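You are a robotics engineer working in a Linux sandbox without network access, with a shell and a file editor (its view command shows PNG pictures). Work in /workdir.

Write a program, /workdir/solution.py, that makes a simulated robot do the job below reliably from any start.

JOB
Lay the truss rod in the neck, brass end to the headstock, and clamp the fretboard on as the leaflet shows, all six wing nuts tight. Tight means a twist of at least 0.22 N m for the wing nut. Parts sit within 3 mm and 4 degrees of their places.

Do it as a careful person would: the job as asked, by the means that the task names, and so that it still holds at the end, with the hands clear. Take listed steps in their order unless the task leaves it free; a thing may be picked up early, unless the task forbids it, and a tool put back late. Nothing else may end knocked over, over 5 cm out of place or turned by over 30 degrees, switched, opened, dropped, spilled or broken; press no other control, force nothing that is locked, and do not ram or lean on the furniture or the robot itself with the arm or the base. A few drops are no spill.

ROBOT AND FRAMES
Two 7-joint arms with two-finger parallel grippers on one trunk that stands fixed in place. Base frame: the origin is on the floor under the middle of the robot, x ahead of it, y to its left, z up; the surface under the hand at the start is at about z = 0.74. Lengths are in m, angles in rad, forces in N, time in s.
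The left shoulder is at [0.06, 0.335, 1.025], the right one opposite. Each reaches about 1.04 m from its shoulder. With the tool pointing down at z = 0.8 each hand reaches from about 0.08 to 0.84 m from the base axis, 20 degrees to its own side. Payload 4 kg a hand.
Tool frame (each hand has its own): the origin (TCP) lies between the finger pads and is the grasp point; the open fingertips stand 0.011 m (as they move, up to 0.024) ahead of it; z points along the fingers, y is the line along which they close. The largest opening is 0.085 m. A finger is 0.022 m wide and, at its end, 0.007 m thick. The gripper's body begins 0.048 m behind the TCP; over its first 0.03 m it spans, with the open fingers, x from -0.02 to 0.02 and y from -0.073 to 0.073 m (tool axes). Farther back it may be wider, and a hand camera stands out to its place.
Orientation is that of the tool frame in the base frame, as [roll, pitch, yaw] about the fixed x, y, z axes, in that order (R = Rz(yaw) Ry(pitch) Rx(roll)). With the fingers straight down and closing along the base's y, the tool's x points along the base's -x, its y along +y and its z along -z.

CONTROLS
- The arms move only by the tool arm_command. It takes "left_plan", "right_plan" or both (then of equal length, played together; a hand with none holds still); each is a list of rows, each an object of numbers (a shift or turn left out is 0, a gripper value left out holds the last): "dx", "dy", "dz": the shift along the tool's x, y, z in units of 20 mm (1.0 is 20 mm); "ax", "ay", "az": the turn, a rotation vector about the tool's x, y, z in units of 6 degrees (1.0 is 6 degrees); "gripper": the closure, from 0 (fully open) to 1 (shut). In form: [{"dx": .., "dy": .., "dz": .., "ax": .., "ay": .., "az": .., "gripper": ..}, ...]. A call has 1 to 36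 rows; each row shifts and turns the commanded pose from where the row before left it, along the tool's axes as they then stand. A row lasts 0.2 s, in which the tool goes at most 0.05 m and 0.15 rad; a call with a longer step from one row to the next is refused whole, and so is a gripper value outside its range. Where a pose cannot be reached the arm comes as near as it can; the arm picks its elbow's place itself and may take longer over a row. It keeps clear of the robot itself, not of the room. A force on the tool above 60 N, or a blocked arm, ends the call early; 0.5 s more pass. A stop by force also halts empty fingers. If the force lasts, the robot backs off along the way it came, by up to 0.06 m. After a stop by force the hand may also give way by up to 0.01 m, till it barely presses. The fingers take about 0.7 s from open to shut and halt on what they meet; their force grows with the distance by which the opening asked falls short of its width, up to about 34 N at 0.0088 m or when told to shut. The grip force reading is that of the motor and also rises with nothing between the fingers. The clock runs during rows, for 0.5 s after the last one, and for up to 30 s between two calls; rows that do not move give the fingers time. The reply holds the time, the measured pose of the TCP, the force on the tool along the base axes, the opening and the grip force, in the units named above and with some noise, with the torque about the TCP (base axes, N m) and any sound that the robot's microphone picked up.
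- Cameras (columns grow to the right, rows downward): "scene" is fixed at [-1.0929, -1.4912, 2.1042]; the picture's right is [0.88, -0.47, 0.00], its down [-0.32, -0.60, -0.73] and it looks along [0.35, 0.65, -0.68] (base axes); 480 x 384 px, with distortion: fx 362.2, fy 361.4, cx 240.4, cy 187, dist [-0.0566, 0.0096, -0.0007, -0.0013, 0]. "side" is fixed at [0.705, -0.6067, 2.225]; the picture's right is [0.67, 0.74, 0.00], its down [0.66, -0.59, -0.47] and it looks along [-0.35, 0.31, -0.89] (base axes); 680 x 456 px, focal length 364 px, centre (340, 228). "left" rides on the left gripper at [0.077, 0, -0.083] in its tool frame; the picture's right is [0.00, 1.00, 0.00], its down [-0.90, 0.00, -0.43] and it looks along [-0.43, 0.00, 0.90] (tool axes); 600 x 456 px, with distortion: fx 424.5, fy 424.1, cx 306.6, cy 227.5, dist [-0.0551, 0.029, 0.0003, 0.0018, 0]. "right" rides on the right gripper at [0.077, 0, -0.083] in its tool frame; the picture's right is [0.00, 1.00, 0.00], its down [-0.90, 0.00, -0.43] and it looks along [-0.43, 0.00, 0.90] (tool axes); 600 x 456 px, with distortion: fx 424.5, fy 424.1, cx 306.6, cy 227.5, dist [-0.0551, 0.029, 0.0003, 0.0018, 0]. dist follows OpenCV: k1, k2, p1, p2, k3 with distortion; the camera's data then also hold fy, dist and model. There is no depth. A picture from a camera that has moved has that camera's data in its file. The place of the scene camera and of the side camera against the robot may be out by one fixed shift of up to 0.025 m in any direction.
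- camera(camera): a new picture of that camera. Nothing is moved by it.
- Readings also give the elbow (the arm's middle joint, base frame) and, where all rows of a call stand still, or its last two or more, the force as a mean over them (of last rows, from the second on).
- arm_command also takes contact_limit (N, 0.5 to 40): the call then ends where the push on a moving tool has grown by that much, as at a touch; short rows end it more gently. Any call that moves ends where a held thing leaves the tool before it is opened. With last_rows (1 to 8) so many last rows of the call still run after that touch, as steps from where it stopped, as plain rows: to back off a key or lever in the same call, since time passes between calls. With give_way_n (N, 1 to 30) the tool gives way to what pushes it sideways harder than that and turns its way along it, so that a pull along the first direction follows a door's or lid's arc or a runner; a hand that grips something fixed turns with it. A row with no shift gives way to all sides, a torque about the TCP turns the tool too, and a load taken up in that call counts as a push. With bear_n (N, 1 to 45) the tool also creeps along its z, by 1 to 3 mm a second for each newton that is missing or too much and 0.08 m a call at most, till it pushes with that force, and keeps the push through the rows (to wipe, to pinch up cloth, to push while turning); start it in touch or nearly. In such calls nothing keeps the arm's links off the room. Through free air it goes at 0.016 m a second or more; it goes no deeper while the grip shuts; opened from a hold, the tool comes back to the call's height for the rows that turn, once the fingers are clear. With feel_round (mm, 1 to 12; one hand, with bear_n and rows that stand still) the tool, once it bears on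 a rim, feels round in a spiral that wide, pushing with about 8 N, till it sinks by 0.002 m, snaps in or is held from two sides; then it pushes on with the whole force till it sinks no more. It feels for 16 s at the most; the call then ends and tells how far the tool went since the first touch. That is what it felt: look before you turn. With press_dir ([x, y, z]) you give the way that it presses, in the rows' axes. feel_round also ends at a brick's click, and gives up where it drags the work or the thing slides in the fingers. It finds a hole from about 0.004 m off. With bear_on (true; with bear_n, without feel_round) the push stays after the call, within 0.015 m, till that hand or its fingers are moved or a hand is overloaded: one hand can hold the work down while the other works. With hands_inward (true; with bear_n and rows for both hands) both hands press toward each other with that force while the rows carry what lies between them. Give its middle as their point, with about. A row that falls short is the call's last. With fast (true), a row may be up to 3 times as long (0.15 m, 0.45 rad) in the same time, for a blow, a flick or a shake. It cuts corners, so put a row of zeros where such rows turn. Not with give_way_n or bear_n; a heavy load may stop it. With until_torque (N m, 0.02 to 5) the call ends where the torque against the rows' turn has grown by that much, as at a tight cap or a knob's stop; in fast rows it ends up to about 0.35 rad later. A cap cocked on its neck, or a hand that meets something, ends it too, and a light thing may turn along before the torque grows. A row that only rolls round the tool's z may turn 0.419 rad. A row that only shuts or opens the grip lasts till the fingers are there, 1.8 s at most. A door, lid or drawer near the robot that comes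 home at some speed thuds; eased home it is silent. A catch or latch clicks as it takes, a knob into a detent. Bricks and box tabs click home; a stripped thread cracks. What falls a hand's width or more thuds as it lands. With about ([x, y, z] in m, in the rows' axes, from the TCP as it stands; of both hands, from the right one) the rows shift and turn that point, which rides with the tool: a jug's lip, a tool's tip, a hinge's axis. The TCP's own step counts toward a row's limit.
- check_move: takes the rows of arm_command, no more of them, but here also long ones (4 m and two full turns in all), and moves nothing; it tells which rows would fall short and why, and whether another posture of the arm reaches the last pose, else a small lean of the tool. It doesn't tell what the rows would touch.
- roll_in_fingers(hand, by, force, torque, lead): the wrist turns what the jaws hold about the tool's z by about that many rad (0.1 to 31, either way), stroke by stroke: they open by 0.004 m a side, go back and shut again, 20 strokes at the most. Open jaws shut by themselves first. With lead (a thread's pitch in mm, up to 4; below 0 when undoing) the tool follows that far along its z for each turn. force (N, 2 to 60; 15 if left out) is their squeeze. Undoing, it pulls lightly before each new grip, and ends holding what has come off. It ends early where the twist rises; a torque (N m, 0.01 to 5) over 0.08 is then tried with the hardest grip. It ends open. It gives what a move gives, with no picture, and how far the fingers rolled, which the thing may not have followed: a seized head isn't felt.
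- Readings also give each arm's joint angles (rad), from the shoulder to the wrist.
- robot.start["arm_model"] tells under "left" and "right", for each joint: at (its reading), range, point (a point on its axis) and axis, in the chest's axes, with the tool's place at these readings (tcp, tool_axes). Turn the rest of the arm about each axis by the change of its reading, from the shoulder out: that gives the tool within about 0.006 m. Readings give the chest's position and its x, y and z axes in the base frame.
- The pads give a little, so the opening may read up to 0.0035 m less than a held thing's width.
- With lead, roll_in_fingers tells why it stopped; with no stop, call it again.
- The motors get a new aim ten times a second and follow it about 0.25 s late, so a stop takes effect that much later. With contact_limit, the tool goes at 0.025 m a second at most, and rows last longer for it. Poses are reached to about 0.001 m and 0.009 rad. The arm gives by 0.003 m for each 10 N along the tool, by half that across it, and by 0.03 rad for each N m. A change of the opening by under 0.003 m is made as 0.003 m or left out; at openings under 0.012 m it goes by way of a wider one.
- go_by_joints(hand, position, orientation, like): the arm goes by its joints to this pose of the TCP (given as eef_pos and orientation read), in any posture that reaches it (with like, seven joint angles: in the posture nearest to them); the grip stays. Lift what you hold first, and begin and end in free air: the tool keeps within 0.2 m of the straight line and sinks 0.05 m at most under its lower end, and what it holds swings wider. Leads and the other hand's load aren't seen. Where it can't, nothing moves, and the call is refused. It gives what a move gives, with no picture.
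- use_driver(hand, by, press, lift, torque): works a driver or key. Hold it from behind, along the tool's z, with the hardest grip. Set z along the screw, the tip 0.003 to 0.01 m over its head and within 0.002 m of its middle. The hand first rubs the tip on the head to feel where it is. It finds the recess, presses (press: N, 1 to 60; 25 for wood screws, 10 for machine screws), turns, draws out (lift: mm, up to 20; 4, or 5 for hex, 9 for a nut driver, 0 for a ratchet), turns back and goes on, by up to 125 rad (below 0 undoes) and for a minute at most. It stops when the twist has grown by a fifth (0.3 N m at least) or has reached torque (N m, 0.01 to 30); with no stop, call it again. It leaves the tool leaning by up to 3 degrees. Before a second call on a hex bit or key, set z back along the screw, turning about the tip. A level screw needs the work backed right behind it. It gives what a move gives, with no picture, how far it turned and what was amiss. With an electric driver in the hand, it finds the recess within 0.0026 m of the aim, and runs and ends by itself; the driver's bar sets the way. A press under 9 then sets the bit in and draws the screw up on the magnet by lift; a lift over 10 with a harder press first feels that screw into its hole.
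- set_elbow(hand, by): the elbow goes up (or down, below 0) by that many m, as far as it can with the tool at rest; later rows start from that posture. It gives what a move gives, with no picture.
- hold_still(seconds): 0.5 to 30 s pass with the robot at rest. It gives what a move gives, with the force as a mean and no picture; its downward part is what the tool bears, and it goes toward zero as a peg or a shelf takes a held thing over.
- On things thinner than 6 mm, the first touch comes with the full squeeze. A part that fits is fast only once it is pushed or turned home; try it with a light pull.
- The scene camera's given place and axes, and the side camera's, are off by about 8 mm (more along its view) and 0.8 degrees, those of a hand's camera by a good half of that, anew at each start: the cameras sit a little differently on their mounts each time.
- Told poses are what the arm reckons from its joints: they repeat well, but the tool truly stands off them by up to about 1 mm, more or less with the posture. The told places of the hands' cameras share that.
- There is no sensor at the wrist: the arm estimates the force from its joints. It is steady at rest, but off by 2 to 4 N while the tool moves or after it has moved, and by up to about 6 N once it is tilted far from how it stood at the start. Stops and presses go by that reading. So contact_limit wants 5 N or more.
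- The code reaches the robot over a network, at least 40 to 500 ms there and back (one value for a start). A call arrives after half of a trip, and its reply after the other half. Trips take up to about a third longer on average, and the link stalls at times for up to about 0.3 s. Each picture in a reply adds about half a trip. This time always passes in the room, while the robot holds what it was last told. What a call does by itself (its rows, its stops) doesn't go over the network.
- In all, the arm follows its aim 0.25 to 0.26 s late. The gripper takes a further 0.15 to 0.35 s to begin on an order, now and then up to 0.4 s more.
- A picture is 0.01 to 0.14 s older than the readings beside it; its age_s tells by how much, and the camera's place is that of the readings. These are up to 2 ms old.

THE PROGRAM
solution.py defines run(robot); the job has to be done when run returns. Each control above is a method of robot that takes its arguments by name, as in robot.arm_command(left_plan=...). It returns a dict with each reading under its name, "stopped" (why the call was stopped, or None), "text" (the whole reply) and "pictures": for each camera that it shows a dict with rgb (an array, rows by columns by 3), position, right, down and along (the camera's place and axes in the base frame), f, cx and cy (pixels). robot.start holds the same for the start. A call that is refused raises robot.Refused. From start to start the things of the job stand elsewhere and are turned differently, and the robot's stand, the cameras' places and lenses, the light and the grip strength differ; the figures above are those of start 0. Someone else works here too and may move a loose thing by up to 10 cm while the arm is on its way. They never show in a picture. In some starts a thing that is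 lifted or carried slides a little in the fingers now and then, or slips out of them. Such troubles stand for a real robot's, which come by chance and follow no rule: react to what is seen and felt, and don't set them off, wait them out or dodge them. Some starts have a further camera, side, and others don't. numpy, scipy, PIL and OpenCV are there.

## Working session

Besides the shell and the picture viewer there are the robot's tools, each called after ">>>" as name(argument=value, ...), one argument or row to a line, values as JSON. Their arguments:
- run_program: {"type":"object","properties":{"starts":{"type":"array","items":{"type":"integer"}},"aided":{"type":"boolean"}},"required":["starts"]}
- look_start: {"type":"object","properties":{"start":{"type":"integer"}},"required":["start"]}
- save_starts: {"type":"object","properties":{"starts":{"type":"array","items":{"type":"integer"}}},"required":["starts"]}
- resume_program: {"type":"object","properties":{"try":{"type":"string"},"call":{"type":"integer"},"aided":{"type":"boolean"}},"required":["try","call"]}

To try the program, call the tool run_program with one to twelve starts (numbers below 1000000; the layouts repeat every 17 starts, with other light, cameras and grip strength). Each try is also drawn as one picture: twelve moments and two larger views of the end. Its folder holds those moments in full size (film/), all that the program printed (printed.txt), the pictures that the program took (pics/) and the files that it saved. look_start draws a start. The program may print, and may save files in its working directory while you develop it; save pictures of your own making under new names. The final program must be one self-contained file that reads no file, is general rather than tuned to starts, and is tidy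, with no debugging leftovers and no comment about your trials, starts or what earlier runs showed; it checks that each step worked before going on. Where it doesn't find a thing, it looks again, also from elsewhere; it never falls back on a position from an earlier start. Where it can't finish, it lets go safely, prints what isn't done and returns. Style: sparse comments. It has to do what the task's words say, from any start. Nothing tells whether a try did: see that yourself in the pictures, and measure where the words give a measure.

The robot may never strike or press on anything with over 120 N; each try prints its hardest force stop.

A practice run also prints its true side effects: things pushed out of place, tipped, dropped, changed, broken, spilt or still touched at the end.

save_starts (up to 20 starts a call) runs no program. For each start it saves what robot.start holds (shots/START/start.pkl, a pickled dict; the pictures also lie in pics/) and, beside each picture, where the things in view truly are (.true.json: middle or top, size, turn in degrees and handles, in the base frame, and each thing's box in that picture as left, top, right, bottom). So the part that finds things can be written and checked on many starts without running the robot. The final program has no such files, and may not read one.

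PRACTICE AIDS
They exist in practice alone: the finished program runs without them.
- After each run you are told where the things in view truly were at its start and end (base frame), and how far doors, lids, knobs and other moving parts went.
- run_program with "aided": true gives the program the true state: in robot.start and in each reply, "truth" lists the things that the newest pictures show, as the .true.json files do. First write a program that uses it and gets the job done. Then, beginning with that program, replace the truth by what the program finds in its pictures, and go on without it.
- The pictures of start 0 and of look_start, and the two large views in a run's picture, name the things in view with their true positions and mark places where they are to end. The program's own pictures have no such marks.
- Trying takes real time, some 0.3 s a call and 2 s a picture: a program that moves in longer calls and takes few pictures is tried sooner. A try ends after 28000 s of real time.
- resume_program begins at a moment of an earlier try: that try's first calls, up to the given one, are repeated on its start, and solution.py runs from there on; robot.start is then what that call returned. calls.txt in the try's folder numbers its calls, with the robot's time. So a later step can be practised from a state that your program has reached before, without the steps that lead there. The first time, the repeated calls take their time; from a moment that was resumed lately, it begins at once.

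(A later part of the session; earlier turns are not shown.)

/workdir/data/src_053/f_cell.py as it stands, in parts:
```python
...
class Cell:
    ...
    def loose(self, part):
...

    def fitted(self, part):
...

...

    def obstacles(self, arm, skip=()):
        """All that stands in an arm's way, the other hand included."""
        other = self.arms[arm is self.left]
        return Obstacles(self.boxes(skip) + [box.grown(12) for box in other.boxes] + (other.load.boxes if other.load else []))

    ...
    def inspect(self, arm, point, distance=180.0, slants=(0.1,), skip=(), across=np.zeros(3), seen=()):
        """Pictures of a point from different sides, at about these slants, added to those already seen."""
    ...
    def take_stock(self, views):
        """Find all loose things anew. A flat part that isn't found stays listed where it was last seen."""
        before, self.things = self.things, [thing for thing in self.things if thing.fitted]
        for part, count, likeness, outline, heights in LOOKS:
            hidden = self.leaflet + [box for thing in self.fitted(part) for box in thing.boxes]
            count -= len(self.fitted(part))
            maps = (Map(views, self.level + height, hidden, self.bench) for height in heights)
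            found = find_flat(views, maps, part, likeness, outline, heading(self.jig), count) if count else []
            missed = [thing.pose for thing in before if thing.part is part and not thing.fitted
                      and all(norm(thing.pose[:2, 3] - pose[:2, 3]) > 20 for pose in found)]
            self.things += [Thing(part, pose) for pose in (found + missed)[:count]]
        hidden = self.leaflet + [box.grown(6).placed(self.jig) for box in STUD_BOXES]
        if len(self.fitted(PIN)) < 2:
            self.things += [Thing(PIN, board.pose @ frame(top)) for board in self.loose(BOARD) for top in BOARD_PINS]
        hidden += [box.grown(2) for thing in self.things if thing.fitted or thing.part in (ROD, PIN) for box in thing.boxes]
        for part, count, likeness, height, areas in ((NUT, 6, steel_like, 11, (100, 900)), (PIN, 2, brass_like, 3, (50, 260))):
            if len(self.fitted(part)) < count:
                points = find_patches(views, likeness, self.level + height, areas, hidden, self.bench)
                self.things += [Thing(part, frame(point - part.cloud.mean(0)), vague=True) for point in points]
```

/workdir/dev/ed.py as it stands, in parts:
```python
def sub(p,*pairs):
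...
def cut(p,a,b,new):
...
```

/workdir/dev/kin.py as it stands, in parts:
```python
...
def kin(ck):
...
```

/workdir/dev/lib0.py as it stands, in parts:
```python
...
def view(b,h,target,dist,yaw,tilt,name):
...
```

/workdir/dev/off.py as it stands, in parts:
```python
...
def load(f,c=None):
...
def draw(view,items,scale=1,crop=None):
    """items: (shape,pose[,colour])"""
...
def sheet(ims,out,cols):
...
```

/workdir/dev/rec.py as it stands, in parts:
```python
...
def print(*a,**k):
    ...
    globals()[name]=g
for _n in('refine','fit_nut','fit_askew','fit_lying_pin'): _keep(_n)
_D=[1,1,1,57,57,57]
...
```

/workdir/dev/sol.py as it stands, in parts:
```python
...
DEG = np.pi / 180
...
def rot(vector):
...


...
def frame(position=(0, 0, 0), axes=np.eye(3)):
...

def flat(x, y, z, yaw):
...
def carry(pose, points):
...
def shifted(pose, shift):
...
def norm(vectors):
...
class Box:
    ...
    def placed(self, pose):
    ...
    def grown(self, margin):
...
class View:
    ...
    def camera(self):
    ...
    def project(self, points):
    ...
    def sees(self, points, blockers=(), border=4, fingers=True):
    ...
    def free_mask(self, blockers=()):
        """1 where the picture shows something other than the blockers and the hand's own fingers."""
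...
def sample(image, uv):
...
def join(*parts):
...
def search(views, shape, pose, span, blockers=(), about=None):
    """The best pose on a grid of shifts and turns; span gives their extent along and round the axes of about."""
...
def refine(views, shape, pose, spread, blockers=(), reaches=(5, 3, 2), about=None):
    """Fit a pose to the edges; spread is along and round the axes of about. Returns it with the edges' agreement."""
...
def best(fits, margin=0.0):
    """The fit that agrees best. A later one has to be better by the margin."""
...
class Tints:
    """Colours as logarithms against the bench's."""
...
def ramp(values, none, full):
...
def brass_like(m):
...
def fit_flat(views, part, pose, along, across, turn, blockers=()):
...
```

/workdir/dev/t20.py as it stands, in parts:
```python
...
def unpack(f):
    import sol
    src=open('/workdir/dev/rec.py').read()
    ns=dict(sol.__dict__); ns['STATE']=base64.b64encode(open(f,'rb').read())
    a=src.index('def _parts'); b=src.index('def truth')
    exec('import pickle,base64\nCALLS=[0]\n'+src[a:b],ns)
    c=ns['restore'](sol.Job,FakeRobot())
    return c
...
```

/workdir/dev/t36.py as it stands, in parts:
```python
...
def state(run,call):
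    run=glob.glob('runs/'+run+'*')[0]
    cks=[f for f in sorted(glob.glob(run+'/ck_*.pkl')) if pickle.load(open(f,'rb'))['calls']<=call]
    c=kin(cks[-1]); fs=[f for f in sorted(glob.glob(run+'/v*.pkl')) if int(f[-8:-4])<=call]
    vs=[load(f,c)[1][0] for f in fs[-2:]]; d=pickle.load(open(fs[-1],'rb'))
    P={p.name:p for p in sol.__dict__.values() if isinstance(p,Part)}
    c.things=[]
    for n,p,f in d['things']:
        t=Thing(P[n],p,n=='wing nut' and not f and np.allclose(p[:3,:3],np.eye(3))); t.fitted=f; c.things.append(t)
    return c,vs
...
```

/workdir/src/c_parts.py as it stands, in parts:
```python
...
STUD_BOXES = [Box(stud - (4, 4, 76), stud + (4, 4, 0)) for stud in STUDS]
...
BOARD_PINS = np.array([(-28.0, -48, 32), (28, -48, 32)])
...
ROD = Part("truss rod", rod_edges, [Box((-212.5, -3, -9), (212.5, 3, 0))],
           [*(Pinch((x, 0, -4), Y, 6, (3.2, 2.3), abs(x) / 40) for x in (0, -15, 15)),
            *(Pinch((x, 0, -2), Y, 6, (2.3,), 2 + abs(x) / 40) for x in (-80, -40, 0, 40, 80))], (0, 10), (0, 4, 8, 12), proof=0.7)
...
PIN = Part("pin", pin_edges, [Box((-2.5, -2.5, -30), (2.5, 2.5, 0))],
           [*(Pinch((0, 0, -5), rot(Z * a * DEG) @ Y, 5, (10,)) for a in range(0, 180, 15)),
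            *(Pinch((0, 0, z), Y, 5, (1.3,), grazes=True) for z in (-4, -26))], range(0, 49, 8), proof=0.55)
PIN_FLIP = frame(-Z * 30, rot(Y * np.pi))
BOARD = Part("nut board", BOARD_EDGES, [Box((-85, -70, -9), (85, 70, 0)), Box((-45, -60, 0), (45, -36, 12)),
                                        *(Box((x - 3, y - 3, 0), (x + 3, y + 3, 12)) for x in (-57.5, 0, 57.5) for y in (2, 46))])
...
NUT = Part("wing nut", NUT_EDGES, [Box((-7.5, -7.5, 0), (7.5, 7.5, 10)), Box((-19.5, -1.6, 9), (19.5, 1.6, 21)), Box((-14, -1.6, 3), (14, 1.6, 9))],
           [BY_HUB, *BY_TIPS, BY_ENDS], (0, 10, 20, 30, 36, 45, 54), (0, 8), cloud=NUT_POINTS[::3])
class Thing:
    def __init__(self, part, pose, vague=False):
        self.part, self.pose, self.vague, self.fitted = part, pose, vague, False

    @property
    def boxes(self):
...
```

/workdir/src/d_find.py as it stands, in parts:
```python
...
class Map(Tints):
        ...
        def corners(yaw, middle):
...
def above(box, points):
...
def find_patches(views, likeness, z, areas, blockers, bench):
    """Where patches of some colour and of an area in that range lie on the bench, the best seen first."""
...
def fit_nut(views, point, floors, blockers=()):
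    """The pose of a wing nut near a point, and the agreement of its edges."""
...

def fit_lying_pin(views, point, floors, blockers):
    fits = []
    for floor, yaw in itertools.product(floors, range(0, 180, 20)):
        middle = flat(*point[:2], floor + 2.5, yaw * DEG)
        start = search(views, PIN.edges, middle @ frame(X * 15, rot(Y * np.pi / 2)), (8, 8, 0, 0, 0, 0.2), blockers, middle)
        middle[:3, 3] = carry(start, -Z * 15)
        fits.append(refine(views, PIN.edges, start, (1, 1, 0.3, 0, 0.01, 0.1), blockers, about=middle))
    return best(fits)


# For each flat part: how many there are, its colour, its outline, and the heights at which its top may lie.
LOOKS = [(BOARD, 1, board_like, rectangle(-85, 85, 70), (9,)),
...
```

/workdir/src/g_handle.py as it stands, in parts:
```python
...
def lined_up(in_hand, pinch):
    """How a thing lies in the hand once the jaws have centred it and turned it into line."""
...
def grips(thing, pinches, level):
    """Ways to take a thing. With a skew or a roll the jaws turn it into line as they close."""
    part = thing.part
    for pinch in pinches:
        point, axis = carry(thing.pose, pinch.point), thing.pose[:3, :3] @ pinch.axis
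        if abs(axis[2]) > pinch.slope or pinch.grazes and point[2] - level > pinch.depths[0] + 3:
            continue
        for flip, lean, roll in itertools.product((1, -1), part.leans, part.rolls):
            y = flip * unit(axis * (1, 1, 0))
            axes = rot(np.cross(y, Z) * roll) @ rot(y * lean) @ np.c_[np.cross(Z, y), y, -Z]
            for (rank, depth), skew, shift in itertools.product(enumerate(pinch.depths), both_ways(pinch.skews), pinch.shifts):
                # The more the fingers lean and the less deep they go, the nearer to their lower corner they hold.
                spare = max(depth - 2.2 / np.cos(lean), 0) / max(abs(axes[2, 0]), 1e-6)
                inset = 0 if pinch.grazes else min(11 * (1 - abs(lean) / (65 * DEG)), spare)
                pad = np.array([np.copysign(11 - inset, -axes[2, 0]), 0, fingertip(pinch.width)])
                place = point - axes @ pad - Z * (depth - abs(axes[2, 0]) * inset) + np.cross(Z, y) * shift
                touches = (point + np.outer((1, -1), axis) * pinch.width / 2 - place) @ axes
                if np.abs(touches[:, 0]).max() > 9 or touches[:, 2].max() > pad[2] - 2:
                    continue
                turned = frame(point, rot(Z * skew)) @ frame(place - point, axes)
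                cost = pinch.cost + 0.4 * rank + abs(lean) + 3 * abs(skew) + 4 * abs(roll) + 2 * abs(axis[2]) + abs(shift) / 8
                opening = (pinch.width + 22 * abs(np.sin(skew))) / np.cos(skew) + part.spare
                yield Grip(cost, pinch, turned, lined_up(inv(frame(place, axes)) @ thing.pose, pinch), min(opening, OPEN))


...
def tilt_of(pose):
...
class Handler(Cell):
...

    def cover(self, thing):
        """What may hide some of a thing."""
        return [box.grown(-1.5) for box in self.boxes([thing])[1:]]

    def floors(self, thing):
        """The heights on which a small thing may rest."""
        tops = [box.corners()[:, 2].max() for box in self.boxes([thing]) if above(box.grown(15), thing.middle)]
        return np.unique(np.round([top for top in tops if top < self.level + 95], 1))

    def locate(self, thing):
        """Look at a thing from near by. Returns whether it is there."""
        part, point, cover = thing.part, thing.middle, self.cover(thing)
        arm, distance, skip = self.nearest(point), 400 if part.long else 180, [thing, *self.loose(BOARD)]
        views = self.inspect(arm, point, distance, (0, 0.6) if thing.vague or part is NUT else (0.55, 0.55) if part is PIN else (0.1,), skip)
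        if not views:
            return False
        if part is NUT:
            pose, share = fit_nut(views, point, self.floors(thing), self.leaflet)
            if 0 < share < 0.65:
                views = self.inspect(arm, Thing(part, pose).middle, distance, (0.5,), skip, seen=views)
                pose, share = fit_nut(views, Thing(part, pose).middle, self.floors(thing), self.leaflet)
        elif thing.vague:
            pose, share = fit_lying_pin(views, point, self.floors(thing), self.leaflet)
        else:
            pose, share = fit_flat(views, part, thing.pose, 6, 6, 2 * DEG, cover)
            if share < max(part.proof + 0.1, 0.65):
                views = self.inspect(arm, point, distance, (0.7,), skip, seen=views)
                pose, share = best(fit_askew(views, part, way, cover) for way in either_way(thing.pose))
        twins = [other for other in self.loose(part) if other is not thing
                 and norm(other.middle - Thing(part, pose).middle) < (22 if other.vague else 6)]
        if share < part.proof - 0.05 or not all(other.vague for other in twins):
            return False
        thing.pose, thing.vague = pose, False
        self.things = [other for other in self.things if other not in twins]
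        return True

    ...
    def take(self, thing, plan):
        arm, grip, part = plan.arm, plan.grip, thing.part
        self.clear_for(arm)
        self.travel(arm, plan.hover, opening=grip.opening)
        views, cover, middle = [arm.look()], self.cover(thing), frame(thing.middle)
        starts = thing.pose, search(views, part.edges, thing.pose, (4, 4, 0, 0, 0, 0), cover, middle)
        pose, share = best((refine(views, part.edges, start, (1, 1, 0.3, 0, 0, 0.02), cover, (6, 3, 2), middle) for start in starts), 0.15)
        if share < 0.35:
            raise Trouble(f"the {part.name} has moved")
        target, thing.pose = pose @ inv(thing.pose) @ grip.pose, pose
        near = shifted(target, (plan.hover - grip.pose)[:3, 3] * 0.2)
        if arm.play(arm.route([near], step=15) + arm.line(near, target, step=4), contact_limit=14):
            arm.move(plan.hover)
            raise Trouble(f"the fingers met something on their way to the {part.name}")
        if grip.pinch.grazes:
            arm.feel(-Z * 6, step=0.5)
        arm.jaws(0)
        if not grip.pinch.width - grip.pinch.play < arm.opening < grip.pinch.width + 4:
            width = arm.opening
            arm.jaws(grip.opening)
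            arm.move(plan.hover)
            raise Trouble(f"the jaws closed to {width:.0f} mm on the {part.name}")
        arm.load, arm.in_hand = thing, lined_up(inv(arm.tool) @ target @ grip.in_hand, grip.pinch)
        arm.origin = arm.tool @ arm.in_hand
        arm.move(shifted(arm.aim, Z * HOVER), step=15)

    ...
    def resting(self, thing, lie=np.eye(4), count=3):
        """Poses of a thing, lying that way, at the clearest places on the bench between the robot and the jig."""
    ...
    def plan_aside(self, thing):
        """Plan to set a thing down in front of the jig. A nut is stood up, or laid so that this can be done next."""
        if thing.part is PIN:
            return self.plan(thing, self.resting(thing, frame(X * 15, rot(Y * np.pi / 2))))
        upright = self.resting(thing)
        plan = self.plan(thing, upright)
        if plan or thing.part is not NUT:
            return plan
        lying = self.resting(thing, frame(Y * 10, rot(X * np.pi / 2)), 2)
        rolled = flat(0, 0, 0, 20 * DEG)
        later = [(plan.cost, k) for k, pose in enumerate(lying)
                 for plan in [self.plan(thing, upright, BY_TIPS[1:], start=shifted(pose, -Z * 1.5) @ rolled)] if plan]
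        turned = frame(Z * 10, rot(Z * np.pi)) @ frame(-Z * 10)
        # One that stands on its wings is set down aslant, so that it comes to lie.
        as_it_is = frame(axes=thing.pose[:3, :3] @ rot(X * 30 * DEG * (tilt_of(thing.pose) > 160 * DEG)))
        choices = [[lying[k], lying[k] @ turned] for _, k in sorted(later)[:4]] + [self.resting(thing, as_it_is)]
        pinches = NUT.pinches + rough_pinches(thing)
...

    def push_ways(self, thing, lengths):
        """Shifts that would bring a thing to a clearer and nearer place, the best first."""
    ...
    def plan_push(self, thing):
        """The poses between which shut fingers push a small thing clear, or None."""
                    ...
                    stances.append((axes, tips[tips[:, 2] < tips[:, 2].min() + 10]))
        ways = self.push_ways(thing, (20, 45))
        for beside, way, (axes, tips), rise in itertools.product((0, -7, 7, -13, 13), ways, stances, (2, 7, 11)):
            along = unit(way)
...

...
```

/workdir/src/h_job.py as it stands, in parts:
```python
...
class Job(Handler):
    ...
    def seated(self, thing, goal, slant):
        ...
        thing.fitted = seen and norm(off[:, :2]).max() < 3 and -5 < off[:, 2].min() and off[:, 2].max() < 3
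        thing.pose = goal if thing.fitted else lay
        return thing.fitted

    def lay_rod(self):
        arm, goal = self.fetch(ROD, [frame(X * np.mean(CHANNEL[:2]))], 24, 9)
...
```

View /workdir/view/out.png

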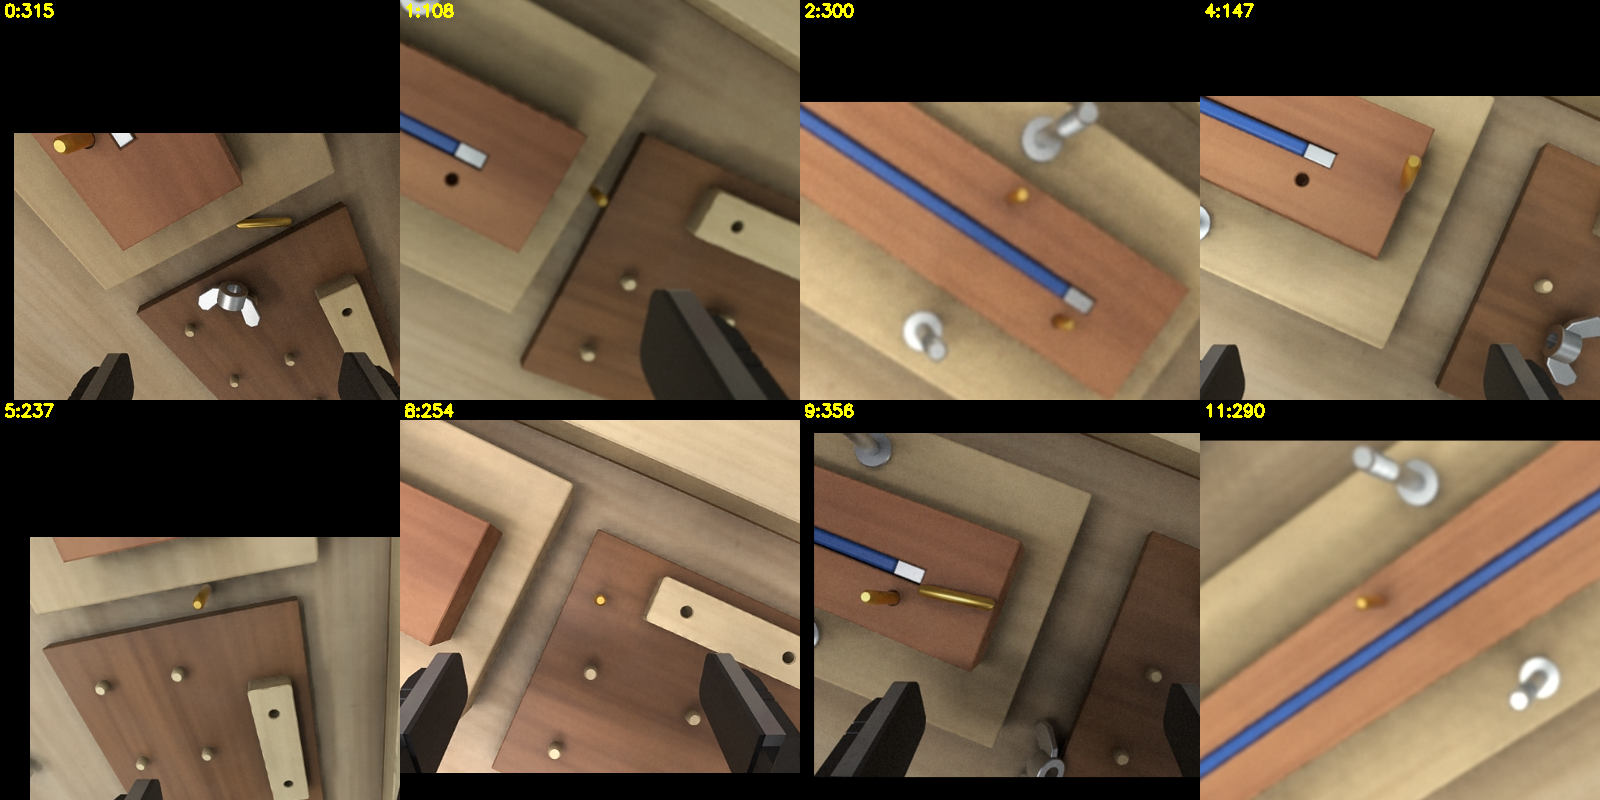

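```bash
cd /workdir && cat > dev/t61.py <<'E'
from off import *
ims=[]
for s,n,p in (('0',315,(570,-130,765)),('1',108,(562,-150,765)),('2',300,(565,-110,790)),('4',147,(558,-129,790)),('8',254,(577,-60,765)),('9',356,(559,-310,790)),('11',290,(570,140,790)),('5',118,(568,-157,765))):
    fs=[f for f in sorted(glob.glob('runs/057_start%s/v*.pkl'%s)) if int(f[-8:-4])>=n]
    for f in fs:
        _,vs,d=load(f); v=vs[0]
        if v.sees(np.array([p],float),border=30).all(): break
    t=Tints(cv2.GaussianBlur(v.image,(0,0),.8)); h=70*424/norm(v.camera[:3,3]-p)
    a=draw(v,[],1,(p,h)); keep=v.rgb
    v.rgb=np.uint8(np.dstack([ramp(t.red,.3,.8),ramp(t.yellow,.1,.6),brass_like(t)])*255); b=draw(v,[],1,(p,h))
    ims.append(np.hstack([cv2.resize(x,(200,200)) for x in (a,b)]))
    m=t.yellow>.35; print(s,f[-8:-4],m.sum(),'yellow',np.percentile(t.yellow[m],[10,50,90]) if m.any() else '','red',np.percentile(t.red[m],[10,50,90]) if m.any() else '')
sheet(ims,'out.png',4)
E
python3 dev/t61.py; grep -B3 -A6 "pin slipped" runs/044_start35/log.txt runs/050_start51/log.txt -h | cut -c1-130; grep -B4 "pin slipped" runs/057_start9/log.txt | tail -5 | cut -c1-150
```

```text
0 0315 2667 yellow [0.38 0.62 0.96] red [0.09 0.25 0.43]
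1 0108 229 yellow [0.38 0.52 0.97] red [0.09 0.21 0.48]
2 0300 106 yellow [0.37 0.44 0.6 ] red [0.12 0.23 0.37]
4 0147 724 yellow [0.4  0.57 0.81] red [0.07 0.24 0.41]
8 0254 642 yellow [0.44 0.67 0.94] red [0.08 0.38 0.44]
9 0356 2299 yellow [0.4  0.63 0.99] red [0.06 0.22 0.42]
11 0290 214 yellow [0.38 0.45 0.48] red [0.05 0.11 0.31]
5 0127 124 yellow [0.38 0.54 0.74] red [0.1  0.16 0.2 ]
## step 1 put call 86 t=134
  [94] take pin [ 578.8  -224.18  780.83] yaw 94.2 tilt 0.0 right: width 5 open 17 lean 0 twist 0.1 stretch 536 cost 0.5 -> goal t
   [100] stopped: stopped in row 5 (right hand): the held thing left the tool; the commanded pose is now the measured one
Setback: the pin slipped out of the fingers.
   [130] stock boar(537,-256,746) fret(679,365,759) caul(681,-139,751) bar(773,-174,745) bar(780,-378,745) bar(757,10,746) pin(583
  [136] take pin [ 582.95 -280.2   780.39] yaw 94.4 tilt 0.0 right: width 5 open 17 lean 0 twist -0.0 stretch 531 cost 0.5 -> goal
     got width 4.8
   [145] in hand, 1 views: share 0.30 slid 0.3 [ 0.1 -0.  -0.   0.  -0.8  0. ]
   [148] in hand, 2 views: share 0.87 slid 1.0 [ 0.9  0.1 -0.2 -0.  -1.3 -0.1]
   [151] lowered True: off [ 0.2  0.  -0.3] F [-0.1 -0.6  1.8]
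--
## step 2 put call 120 t=204
  [126] take pin [ 605.34 -287.78  780.77] yaw 91.8 tilt 0.0 right: width 5 open 17 lean 24 twist -0.1 stretch 419 cost 1.5 -> goa
   [132] stopped: stopped in row 5 (right hand): the held thing left the tool; the commanded pose is now the measured one
Setback: the pin slipped out of the fingers.
   [162] stock boar(561,-261,746) fret(697,350,760) caul(689,-138,752) bar(880,-213,746) bar(758,31,745) bar(759,-157,745) pin(606
   [171] locate pin True share 0.45 at [ 603. -227.  749.] moved 17.3
> push pin False from [ 603. -227.  749.] to [ 603. -227.  749.]
Setback: the pin can't be taken where it lies.
   [189] stock boar(562,-261,746) fret(697,350,760) caul(690,-138,751) bar(881,-213,746) bar(759,31,745) bar(760,-157,746) pin(607
  [195] take pin [ 605.52 -286.93  780.59] yaw 91.8 tilt 0.0 right: width 5 open 17 lean 24 twist -0.1 stretch 419 cost 1.5 -> goa
Setback: the pin is not where it was.
   [164] stock boar(557,-469,746) fret(684,138,761) caul(687,-332,752) bar(920,-470,746) bar(753,-195,746) bar(771,-390,746) pin(602,-497,765) pin(601
  [176] take pin [ 600.18 -498.51  780.93] yaw 90.1 tilt 0.0 right: width 5 open 17 lean 0 twist 0.0 stretch 569 cost 0.5 -> goal tilt 0 lean 0 twist 
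   [182] stopped: stopped in row 5 (right hand): the held thing left the tool; the commanded pose is now the measured one
Setback: the pin slipped out of the fingers.
```

View /workdir/view/out.png

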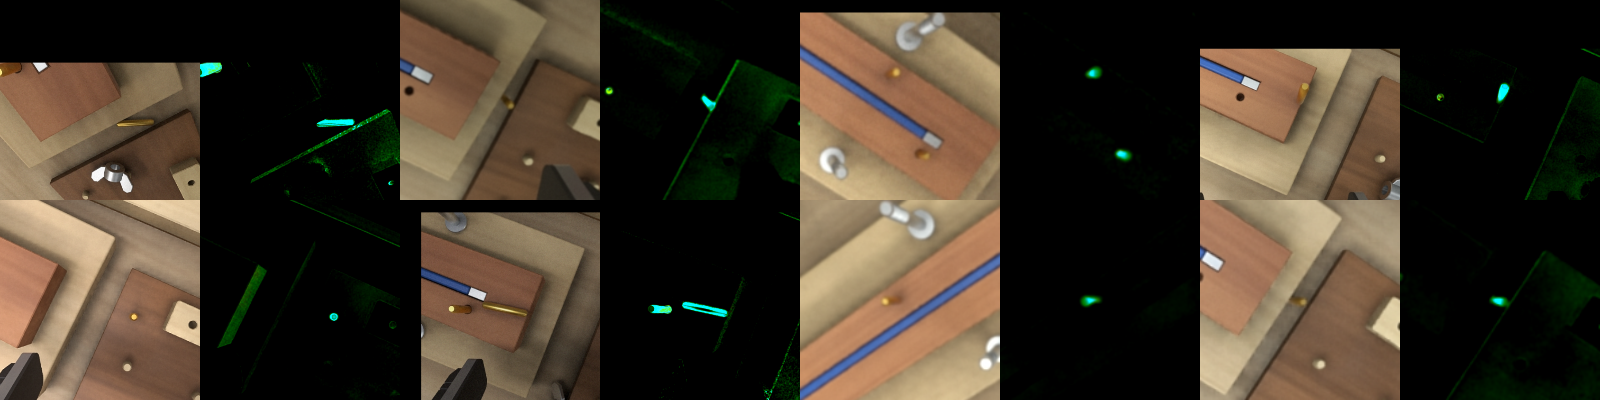

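```bash
cd /workdir && python3 - <<'E'
import sys; sys.path.insert(0,'dev')
from ed import *
cut('src/d_find.py','def fit_lying_pin','# For each flat part','''def fit_pin(views, point, floors, blockers, cover):
    """The pose of a pin that stands or lies near a point, and the agreement of its edges."""
    maps = [cv2.dilate(brass_like(Tints(cv2.GaussianBlur(view.image, (0, 0), 1.2))) * view.free_mask(blockers), None) for view in views]
    offsets, axis = np.mgrid[-PIN_RANGE:PIN_RANGE:2, -PIN_RANGE:PIN_RANGE:2].reshape(2, -1).T, np.linspace(-Z * 2, -Z * 28, 7)

    def brass(points):
        return np.mean([sample(seen, view.project(points)).mean(1) for view, seen in zip(views, maps)], 0)

    starts, fits = [], []
    for floor, lie in itertools.product(floors, [frame(Z * 30), *(flat(0, 0, 2.5, yaw * DEG) @ PIN_LYING for yaw in range(0, 180, 10))]):
        places = np.c_[point[:2] + offsets, np.full(len(offsets), floor)]
        scores = brass(places[:, None] + carry(lie, axis)) - norm(offsets) / 400
        starts.append((scores.max(), shifted(lie, places[scores.argmax()])))
    for _, start in sorted(starts, key=lambda item: -item[0])[:8]:
        middle, upright = frame(carry(start, -Z * 15)), start[2, 2] > 0.9
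        start = search(views, PIN.edges, start, (2, 2, 4, 0, 0, 0) if upright else (3, 3, 0, 0, 0, 0.12), cover, middle)
        pose, share = refine(views, PIN.edges, start, (1, 1, 1, 0.02, 0.02, 0.1 * (not upright)), cover, about=middle)
        fits.append((pose, share * ramp(brass(carry(pose, axis)[None])[0], 0.2, 0.4)))
    return best(fits)


''')
sub('src/c_parts.py',"PIN_FLIP = frame(-Z * 30, rot(Y * np.pi))\n","PIN_FLIP, PIN_LYING = frame(-Z * 30, rot(Y * np.pi)), frame(X * 15, rot(Y * np.pi / 2))\nPIN_RANGE = 70  # how far from a place a fallen pin is looked for\nBRASS_END = Box((189, -3, -9), (213, 3, 0))\n")
sub('src/g_handle.py',
'''        tops = [box.corners()[:, 2].max() for box in self.boxes([thing]) if above(box.grown(15), thing.middle)]
''','''        margin = PIN_RANGE if thing.part is PIN else 15
        tops = [box.corners()[:, 2].max() for box in self.boxes([thing]) if above(box.grown(margin), thing.middle)]
''',
'''    def locate(self, thing):''','''    def fit_small(self, views, thing, point):
        if thing.part is NUT:
            return fit_nut(views, point, self.floors(thing), self.leaflet)
        cover = [box.grown(-1.5) for box in self.boxes(self.loose(PIN))[1:]]
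        return fit_pin(views, point, self.floors(thing), self.other_brass(), cover)

    def locate(self, thing):''',
'''        if part is NUT:
            pose, share = fit_nut(views, point, self.floors(thing), self.leaflet)
            if 0 < share < 0.65:
                views = self.inspect(arm, Thing(part, pose).middle, distance, (0.5,), skip, seen=views)
                pose, share = fit_nut(views, Thing(part, pose).middle, self.floors(thing), self.leaflet)
        elif thing.vague:
            pose, share = fit_lying_pin(views, point, self.floors(thing), self.leaflet)
''','''        if part in (NUT, PIN):
            pose, share = self.fit_small(views, thing, point)
            if 0 < share < 0.65:
                views = self.inspect(arm, Thing(part, pose).middle, distance, (0.5,), skip, seen=views)
                pose, share = self.fit_small(views, thing, Thing(part, pose).middle)
''',
"self.resting(thing, frame(X * 15, rot(Y * np.pi / 2)))","self.resting(thing, PIN_LYING)")
sub('src/f_cell.py','''    def obstacles(self, arm, skip=()):''','''    def other_brass(self):
        """What might be taken for a loose pin."""
        ends = [BRASS_END.placed(thing.pose) for thing in self.things if thing.part is ROD]
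        return self.leaflet + ends + [box for pin in self.fitted(PIN) for box in pin.boxes]

    def obstacles(self, arm, skip=()):''')
sub('dev/rec.py',"'fit_lying_pin'","'fit_pin'")
E
python3 dev/build.py; cat dev/t20.py | head -30
cat > dev/t62.py <<'E'
from t36 import *
import re
# every recorded pair of views that was taken to locate a pin in its seat
out=[]
for run in sorted(glob.glob('runs/044_*')+glob.glob('runs/050_*')):
    for m in re.finditer(r'\[(\d+)\] take pin \[([^\]]*)\]',open(run+'/log.txt').read()):
        call=int(m[1]); old=np.array(m[2].split(),float)
        c,vs=state(run[5:],call); t=min(c.loose(PIN),key=lambda t:norm(t.pose[:3,3]-old))
        t0=time.time(); pose,sh=c.fit_small(vs,t,t.middle)
        out.append((sh,*(pose[:3,3]-old),tilt_of(pose)/DEG,time.time()-t0))
        if sh<.7 or norm(pose[:3,3]-old)>.7 or tilt_of(pose)>2*DEG: print(run,call,np.array(out[-1]))
out=np.array(out); print(len(out),np.percentile(out,[0,50,100],axis=0))
E
python3 dev/t62.py
```

```text
from off import *
import base64
def unpack(f):
    import sol
    src=open('/workdir/dev/rec.py').read()
    ns=dict(sol.__dict__); ns['STATE']=base64.b64encode(open(f,'rb').read())
    a=src.index('def _parts'); b=src.index('def truth')
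    exec('import pickle,base64\nCALLS=[0]\n'+src[a:b],ns)
    c=ns['restore'](sol.Job,FakeRobot())
    return c
if __name__=='__main__':
    c=unpack('runs/011_start5/ck_setup.pkl')
    rod=c.loose(ROD)[0]; print(rod.pose); print(c.leaflet[0].pose, c.jig)
    for t in c.things: print(t.part.name,t.pose[:3,3],heading(t.pose)/DEG)
    around=Obstacles(c.boxes([rod])); goal=c.on_neck(9.6,0,0)
    for g in list(grips(rod,ROD.pinches))[:42]:
        if c.left.reaches(g.pose):
            print(g.pose[:3,3],g.pose[:3,2],g.pose[:3,0],[round(around.gap([cl],g.pose),1) for cl in hand_clouds(18)],around.gap(hand_clouds(13),goal@inv(g.in_hand)))
runs/044_start25 102 [0.58 0.09 0.06 0.24 0.41 0.86]
runs/044_start25 133 [  0.41   3.67  27.55 -18.59  89.79   0.77]
runs/044_start37 166 [ 0.59  0.14  0.39 -0.46  0.21  0.98]
runs/044_start38 101 [ 0.61 -0.07 -0.01 -0.12  0.39  1.08]
runs/044_start40 94 [ 0.64  0.11 -0.01  0.22  0.31  0.92]
runs/044_start42 130 [ 0.69  0.01 -0.02  0.04  0.29  0.84]
runs/044_start43 98 [ 0.64  0.26 -0.3   0.54  0.87  1.03]
runs/050_start45 103 [ 0.55 -2.62 -1.72 -3.09  0.09  0.87]
runs/050_start48 118 [0.57 0.02 0.01 0.19 0.19 1.  ]
runs/050_start51 102 [ 0.64 -0.04  0.06 -3.69  0.21  1.03]
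runs/050_start52 94 [0.94 0.19 0.07 0.74 0.24 0.98]
runs/050_start54 97 [ 0.71 -0.1   0.12 -5.45  0.49  0.99]
runs/050_start55 102 [ 0.57 -0.05 -0.02 -0.33  0.19  1.05]
50 [[  0.41  -2.62  -1.72 -18.59   0.04   0.73]
 [  0.9    0.03  -0.01   0.05   0.23   0.95]
 [  1.     3.67  27.55   0.74  89.79   1.28]]
```

```bash
cd /workdir && cat > dev/t63.py <<'E'
from t36 import *
import re
ims=[]
for it in sys.argv[1:]:
    run,call=it.split(':'); call=int(call)
    m=re.search(r'\[%d\] take pin \[([^\]]*)\]'%call,open('runs/'+run+'/log.txt').read()); old=np.array(m[1].split(),float)
    c,vs=state(run,call); t=min(c.loose(PIN),key=lambda t:norm(t.pose[:3,3]-old))
    pose,sh=c.fit_small(vs,t,t.middle); print(it,sh,pose[:3,3]-old,fit_flat(vs,PIN,t.pose,6,6,2*DEG,c.cover(t))[1],[(v.camera[:3,3]-old).round() for v in vs])
    for v in vs:
        ims.append(draw(v,[(PIN.edges,pose)],2,(t.middle,65)))
        v.rgb=np.uint8(np.dstack([brass_like(Tints(cv2.GaussianBlur(v.image,(0,0),1.2)))]*3)*255); ims.append(draw(v,[],2,(t.middle,65)))
sheet(ims,'out.png',4)
E
python3 dev/t63.py 044_start25:133 050_start45:103 050_start54:97 050_start48:118
```

```text
044_start25:133 0.4097222222222222 [  3.67  27.55 -18.59] 0.6428571428571429 [array([ 59., -74., 128.]), array([ -14., -114.,  113.])]
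050_start45:103 0.553145617899729 [-2.62 -1.72 -3.09] 0.9693877551020408 [array([ 75., -40., 124.]), array([115.,  70., 129.])]
050_start54:97 0.7142857142857143 [-0.1   0.12 -5.45] 0.7094591744577234 [array([105.,  12., 143.]), array([ 50., -93., 144.])]
050_start48:118 0.5714285714285714 [0.02 0.01 0.19] 0.8 [array([ 98.,   8., 130.]), array([ 43., -87., 131.])]
```

View /workdir/view/out.png

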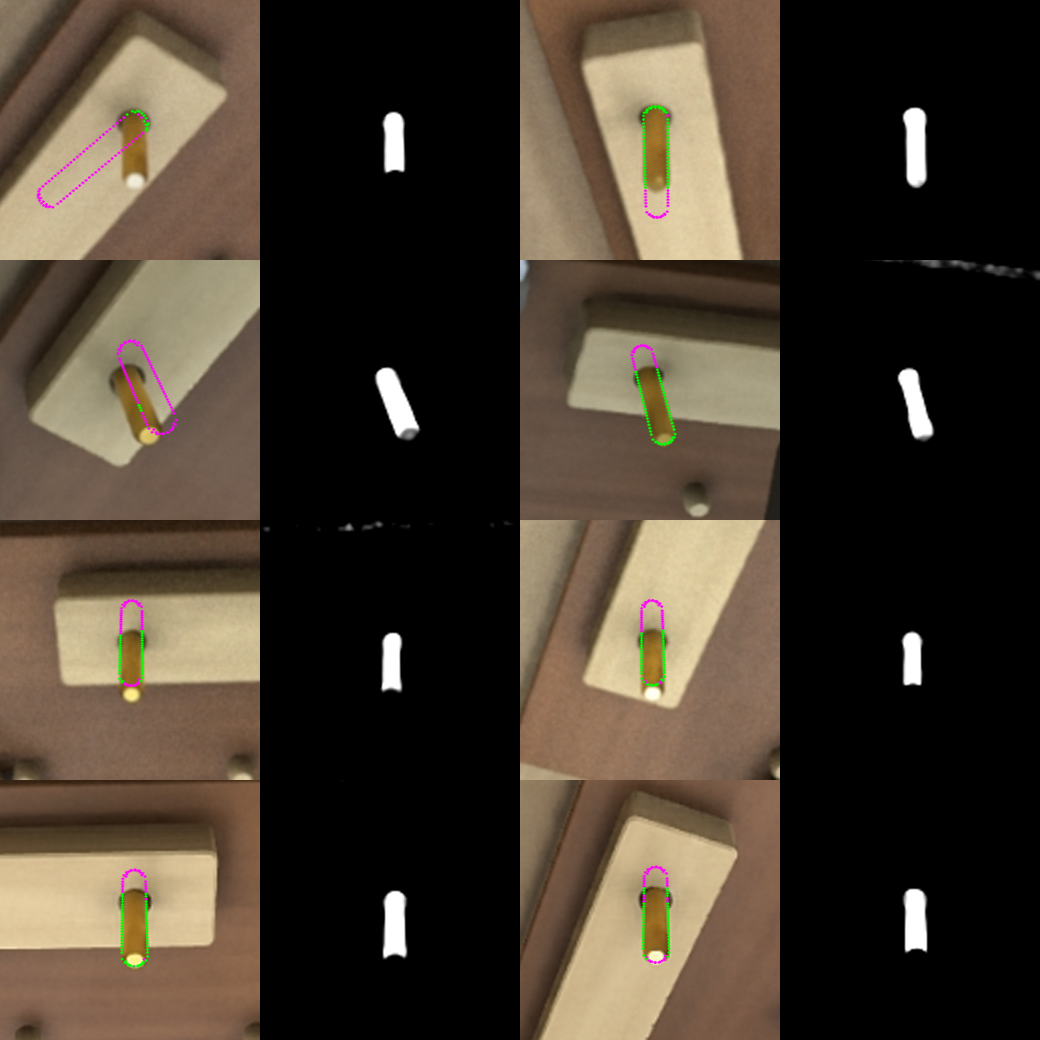

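```bash
cd /workdir && python3 - <<'E'
import sys; sys.path.insert(0,'dev')
from ed import *
cut('src/d_find.py','def fit_pin','# For each flat part','''def fit_pin(views, expected, floors, blockers, cover):
    """The pose of a pin that is where it is expected, or stands or lies near by, and the agreement of its edges."""
    maps = [cv2.dilate(brass_like(Tints(cv2.GaussianBlur(view.image, (0, 0), 1.2))) * view.free_mask(blockers), None)
            for view in views]
    offsets = np.mgrid[-PIN_RANGE:PIN_RANGE:2, -PIN_RANGE:PIN_RANGE:2].reshape(2, -1).T
    spots, axis = carry(expected, -Z * 15)[:2] + offsets, np.linspace(-Z * 2, -Z * 28, 7)

    def brass(points):
        return np.mean([sample(seen, view.project(points)).mean(1) for view, seen in zip(views, maps)], 0)

    def likeliest(lies, count):
        found = []
        for floor, lie in itertools.product(floors, lies):
            places = np.c_[spots, np.full(len(spots), floor)]
            scores = brass(places[:, None] + carry(lie, axis)) - norm(offsets) / 400
            found.append((scores.max(), shifted(lie, places[scores.argmax()])))
        return [pose for _, pose in sorted(found, key=lambda item: -item[0])[:count]]

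    def fit(start, span):
        middle, lying = frame(carry(start, -Z * 15)), abs(start[2, 2]) < 0.9
        start = search(views, PIN.edges, start, (span, span, 0, 0, 0, 0.12 * lying), cover, middle)
        pose, share = refine(views, PIN.edges, start, (1, 1, 0.7, 0.005, 0.005, 0.1 * lying), cover, about=middle)
        return pose, share * ramp(brass(carry(pose, axis)[None])[0], 0.2, 0.4)

    lies = [flat(0, 0, 2.5, yaw * DEG) @ PIN_LYING for yaw in range(0, 180, 10)]
    return best([fit(expected, 6), best(fit(start, 3) for start in likeliest([frame(Z * 30)], 3) + likeliest(lies, 5))], 0.1)


''')
sub('src/g_handle.py','''    def fit_small(self, views, thing, point):
        if thing.part is NUT:
            return fit_nut(views, point, self.floors(thing), self.leaflet)
        cover = [box.grown(-1.5) for box in self.boxes(self.loose(PIN))[1:]]
        return fit_pin(views, point, self.floors(thing), self.other_brass(), cover)
''','''    def fit_small(self, views, thing, near):
        if thing.part is NUT:
            return fit_nut(views, Thing(NUT, near).middle, self.floors(thing), self.leaflet)
        return fit_pin(views, near, self.floors(thing), self.other_brass(), self.cover(*self.loose(PIN)))
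''','self.fit_small(views, thing, point)\n            if','self.fit_small(views, thing, thing.pose)\n            if',
'self.fit_small(views, thing, Thing(part, pose).middle)','self.fit_small(views, thing, pose)',
'''    def cover(self, thing):
        """What may hide some of a thing."""
        return [box.grown(-1.5) for box in self.boxes([thing])[1:]]''','''    def cover(self, *things):
        """What may hide some of these things."""
        return [box.grown(-1.5) for box in self.boxes(things)[1:]]''')
E
sed -i 's/c.fit_small(vs,t,t.middle)/c.fit_small(vs,t,t.pose)/' dev/t62.py dev/t63.py; python3 dev/build.py; python3 dev/t62.py
cat > dev/t64.py <<'E'
from t36 import *
import re
# all pairs of views that were taken to locate a pin after a drop
ims=[]
for run in sys.argv[1:]:
    log=open('runs/'+run+'/log.txt').read(); R=[]
    calls=[(int(a),np.array(b.split(),float)) for a,b in re.findall(r'\[(\d+)\] locate pin \w+ share \S+ at \[([^\]]*)\]',log)]
    for call,p in calls:
        c,vs=state(run,call)
        if max(norm(v.camera[:3,3]-p) for v in vs)>330: continue
        t=Thing(PIN,frame(p+Z*15),True); c.things.append(t)
        pose,sh=c.fit_small(vs,t,t.pose); R.append('%d %s>%s t%.0f %.2f'%(call,p[:2].astype(int),Thing(PIN,pose).middle.round().astype(int),tilt_of(pose)/DEG,sh))
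    print(run,' | '.join(R))
E
python3 dev/t64.py 057_start{0,1,2,4,5,8,9,11}
```

```text
runs/044_start25 102 [ 0.69 -0.    0.    0.    0.02  1.03]
runs/044_start25 133 [ 0.64  0.05  0.09 -0.19  0.01  0.87]
runs/050_start55 102 [ 0.66 -0.02 -0.   -0.02  0.02  1.18]
50 [[ 0.64 -0.03 -0.33 -0.48  0.    0.76]
 [ 0.89  0.   -0.    0.    0.02  1.04]
 [ 0.99  0.29  0.49  0.44  0.06  1.39]]
057_start0 246 [ 604 -225]>[ 583 -164  743] t90 0.52 | 273 [ 607 -287]>[ 602 -285  765] t0 0.00 | 342 [ 605 -231]>[ 582 -164  743] t90 0.73 | 381 [ 606 -281]>[ 611 -287  749] t0 0.00 | 450 [ 604 -226]>[ 583 -164  742] t90 0.47
057_start1 145 [ 584 -279]>[ 584 -280  766] t0 0.57 | 172 [ 581 -224]>[ 562 -156  755] t0 0.96 | 199 [ 585 -280]>[ 559 -211  783] t90 0.20 | 238 [ 580 -224]>[ 562 -156  755] t0 0.97 | 265 [ 585 -280]>[ 580 -215  795] t0 0.15 | 304 [ 581 -224]>[ 562 -155  755] t0 0.88 | 331 [ 585 -280]>[ 588 -278  765] t0 0.00 | 370 [ 580 -224]>[ 562 -155  755] t0 0.96 | 397 [ 585 -280]>[ 559 -210  783] t90 0.19
057_start2 150 [ 601 -255]>[ 594 -279  776] t0 0.74 | 174 [ 599 -348]>[ 595 -279  776] t0 0.92 | 201 [ 595 -279]>[ 595 -279  777] t0 0.92 | 252 [ 599 -343]>[ 595 -348  749] t0 0.00 | 279 [ 599 -287]>[ 594 -292  749] t0 0.00 | 318 [ 599 -353]>[ 599 -349  749] t0 0.00 | 345 [ 600 -292]>[ 595 -293  766] t0 0.00 | 384 [ 599 -348]>[ 599 -349  765] t0 0.00 | 411 [ 600 -292]>[ 594 -294  765] t0 0.00 | 450 [ 599 -348]>[ 599 -348  765] t0 0.00
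057_start4 150 [ 518 -129]>[ 566 -128  780] t0 0.57 | 204 [ 600 -242]>[ 598 -247  765] t0 0.00 | 240 [ 563 -128]>[ 559 -112  790] t90 0.76 | 267 [ 600 -298]>[ 602 -292  765] t0 0.00 | 303 [ 564 -128]>[ 559 -112  790] t90 0.78 | 330 [ 599 -237]>[ 601 -244  749] t0 0.00 | 366 [ 531 -116]>[ 560 -113  790] t90 0.73 | 393 [ 600 -298]>[ 596 -301  765] t0 0.00 | 429 [ 530 -120]>[ 559 -112  790] t90 0.78
057_start5 174 [ 591 -225]>[ 568 -158  755] t0 0.60 | 201 [ 592 -281]>[ 565 -211  782] t90 0.21 | 240 [ 591 -225]>[ 567 -158  755] t0 0.58 | 267 [ 592 -281]>[ 591 -282  765] t0 0.00 | 306 [ 591 -225]>[ 568 -158  755] t0 0.98 | 333 [ 592 -281]>[ 592 -276  765] t0 0.00 | 372 [ 591 -225]>[ 568 -157  755] t0 0.88 | 399 [ 592 -281]>[ 565 -211  783] t90 0.20
057_start8 142 [565 -97]>[577 -85 764] t0 0.92 | 197 [ 591 -127]>[577 -85 764] t0 0.92 | 233 [566 -84]>[577 -85 764] t0 0.81 | 257 [576 -77]>[577 -85 763] t0 0.81 | 296 [ 593 -183]>[ 577 -113  784] t90 0.38 | 320 [576 -77]>[576 -86 763] t0 0.85 | 359 [ 591 -126]>[577 -85 764] t0 0.85 | 386 [ 593 -183]>[ 593 -183  765] t0 0.00 | 422 [565 -97]>[577 -85 764] t0 0.77
057_start9 237 [ 601 -442]>[ 607 -494  751] t90 0.39 | 323 [ 602 -442]>[ 600 -443  765] t0 0.00 | 359 [ 561 -351]>[ 555 -315  790] t90 0.77 | 386 [ 601 -497]>[ 600 -498  765] t0 0.00 | 422 [ 561 -350]>[ 555 -315  791] t90 0.65 | 446 [ 555 -315]>[ 555 -314  791] t90 0.62 | 457 [ 545 -351]>[ 556 -314  790] t90 0.86 | 493 [ 513 -384]>[ 555 -325  791] t90 0.33 | 517 [ 555 -315]>[ 555 -315  791] t90 0.73 | 528 [ 545 -351]>[ 556 -314  790] t90 0.58 | 564 [ 561 -350]>[ 555 -315  791] t90 0.89
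057_start11 148 [ 558 -243]>[ 578 -234  772] t0 0.62 | 199 [ 577 -234]>[ 577 -234  777] t0 0.88 | 256 [ 586 -301]>[ 587 -307  766] t0 0.00 | 283 [ 580 -245]>[ 575 -240  765] t0 0.00 | 322 [ 586 -301]>[ 585 -302  766] t0 0.00 | 349 [ 580 -245]>[ 575 -240  765] t0 0.00 | 388 [ 585 -301]>[ 591 -303  766] t0 0.00 | 415 [ 580 -245]>[ 580 -240  765] t0 0.00 | 454 [ 585 -301]>[ 584 -303  766] t0 0.00
```

```bash
cd /workdir && python3 - <<'E'
import sys; sys.path.insert(0,'dev')
from ed import *
sub('src/d_find.py','''    lies = [flat(0, 0, 2.5, yaw * DEG) @ PIN_LYING for yaw in range(0, 180, 10)]
    return best([fit(expected, 6), best(fit(start, 3) for start in likeliest([frame(Z * 30)], 3) + likeliest(lies, 5))], 0.1)
''','''    fits = [fit(expected, 6)]
    if fits[0][1] < 0.55:
        lies = [flat(0, 0, 2.5, yaw * DEG) @ PIN_LYING for yaw in range(0, 180, 10)]
        fits += [fit(start, 3) for start in likeliest([frame(Z * 30)], 3) + likeliest(lies, 5)]
    return best(fits)
''',"        pose, share = refine(views, PIN.edges, start, (1, 1, 0.7, 0.005, 0.005, 0.1 * lying), cover, about=middle)\n",
"        pose, share = refine(views, PIN.edges, start, (1, 1, 0, 0, 0, 0.1) if lying else (1, 1, 0.7, 0, 0, 0), cover, about=middle)\n")
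sub('src/c_parts.py',"        self.part, self.pose, self.vague, self.fitted = part, pose, vague, False\n",
"        self.part, self.pose, self.vague = part, pose, vague\n        self.taken = self.fitted = False\n",
"for z in (-4, -26))]","for z in (-4, -26, -15))]")
sub('src/f_cell.py','''for board in self.loose(BOARD) for top in BOARD_PINS]
''','''for board in self.loose(BOARD) for top in BOARD_PINS]
            for pin in before:
                if pin.part is PIN and pin.taken and not pin.fitted:
                    pin.vague = True
                    self.things.append(pin)
''',"(PIN, 2, brass_like, 3, (50, 260))","(PIN, 2, brass_like, 30, (15, 260))",
'A flat part that isn\'t found stays listed where it was last seen.','A flat part that isn\'t found, or a fallen pin, stays listed where it was last seen.')
sub('src/g_handle.py',"pinch.slope or pinch.grazes and point[2]","pinch.slope or pinch.grazes and part is NUT and point[2]",
'''        twins = [other for other in self.loose(part) if other is not thing
                 and norm(other.middle - Thing(part, pose).middle) < (22 if other.vague else 6)]
        if share < part.proof - 0.05 or not all(other.vague for other in twins):
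''','''        twins = [other for other in self.loose(part) if other is not thing
                 and norm(other.middle - Thing(part, pose).middle) < (6 if not other.vague else PIN_RANGE if part is PIN else 22)]
        if share < part.proof - 0.05 or part is not PIN and not all(other.vague for other in twins):
''',
"        arm.load, arm.in_hand = thing, lined_up(","        thing.taken = True\n        arm.load, arm.in_hand = thing, lined_up(",
"ways = self.push_ways(thing, (20, 45))\n","ways = self.push_ways(thing, (20, 45)) + self.push_ways(thing, (80,))\n")
sub('src/h_job.py',"        thing.pose = goal if thing.fitted else lay\n","""        thing.pose = goal if thing.fitted else lay
        if len(self.fitted(PIN)) == 2:
            self.things = [other for other in self.things if other not in self.loose(PIN)]
""")
E
python3 dev/build.py
cat > dev/t65.py <<'E'
from t36 import *
import re
# brass patches in recorded surveys
for run in sys.argv[1:]:
    run=run.replace('runs/',''); log=open('runs/'+run+'/log.txt').read(); R=[]
    for k,call in enumerate(map(int,re.findall(r'\[(\d+)\] stock',log)[:3])):
        ck=sorted(glob.glob('runs/'+run+'/ck_*.pkl'))
        c=kin(ck[0]) if k==0 else state(run,call)[0]
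        if len(c.fitted(PIN))==2: continue
        fs=[f for f in sorted(glob.glob('runs/'+run+'/v*.pkl')) if int(f[-8:-4])<=call]
        fs=fs[:4] if k==0 else fs[-(8 if k%2 else 4):]
        vs=[load(f,c)[1][0] for f in fs]
        hidden=c.leaflet+[b.grown(6).placed(c.jig) for b in STUD_BOXES]+[b.grown(2) for t in c.things if t.fitted or t.part in(ROD,PIN) and not t.vague and t.middle[2]<800 for b in t.boxes]
        R.append([p[:2].round().astype(int).tolist() for p in find_patches(vs,brass_like,c.level+30,(15,260),hidden,c.bench)])
    if any(R): print(run,R)
E
python3 dev/t65.py runs/057_* runs/044_* runs/050_*
```

```text
057_start0 [[], [[580, -156], [710, 54]], []]
057_start1 [[], [[562, -152]], []]
057_start11 [[], [[577, -236]], []]
057_start2 [[[217, 400]], [[596, -275], [218, -60], [219, 311]], [[218, 384], [217, 408]]]
057_start4 [[], [[561, -136], [536, -129]], []]
057_start5 [[], [[567, -154]], []]
057_start8 [[], [[577, -85]], [[577, -88]]]
057_start9 [[], [[582, -199], [592, 260], [514, -361], [562, -308], [584, -232]], [[551, -328]]]
044_start35 [[], [[579, -225]]]
044_start36 [[[691, -13]]]
050_start51 [[], [[605, -289]], []]
050_start52 [[[217, -381]]]
```

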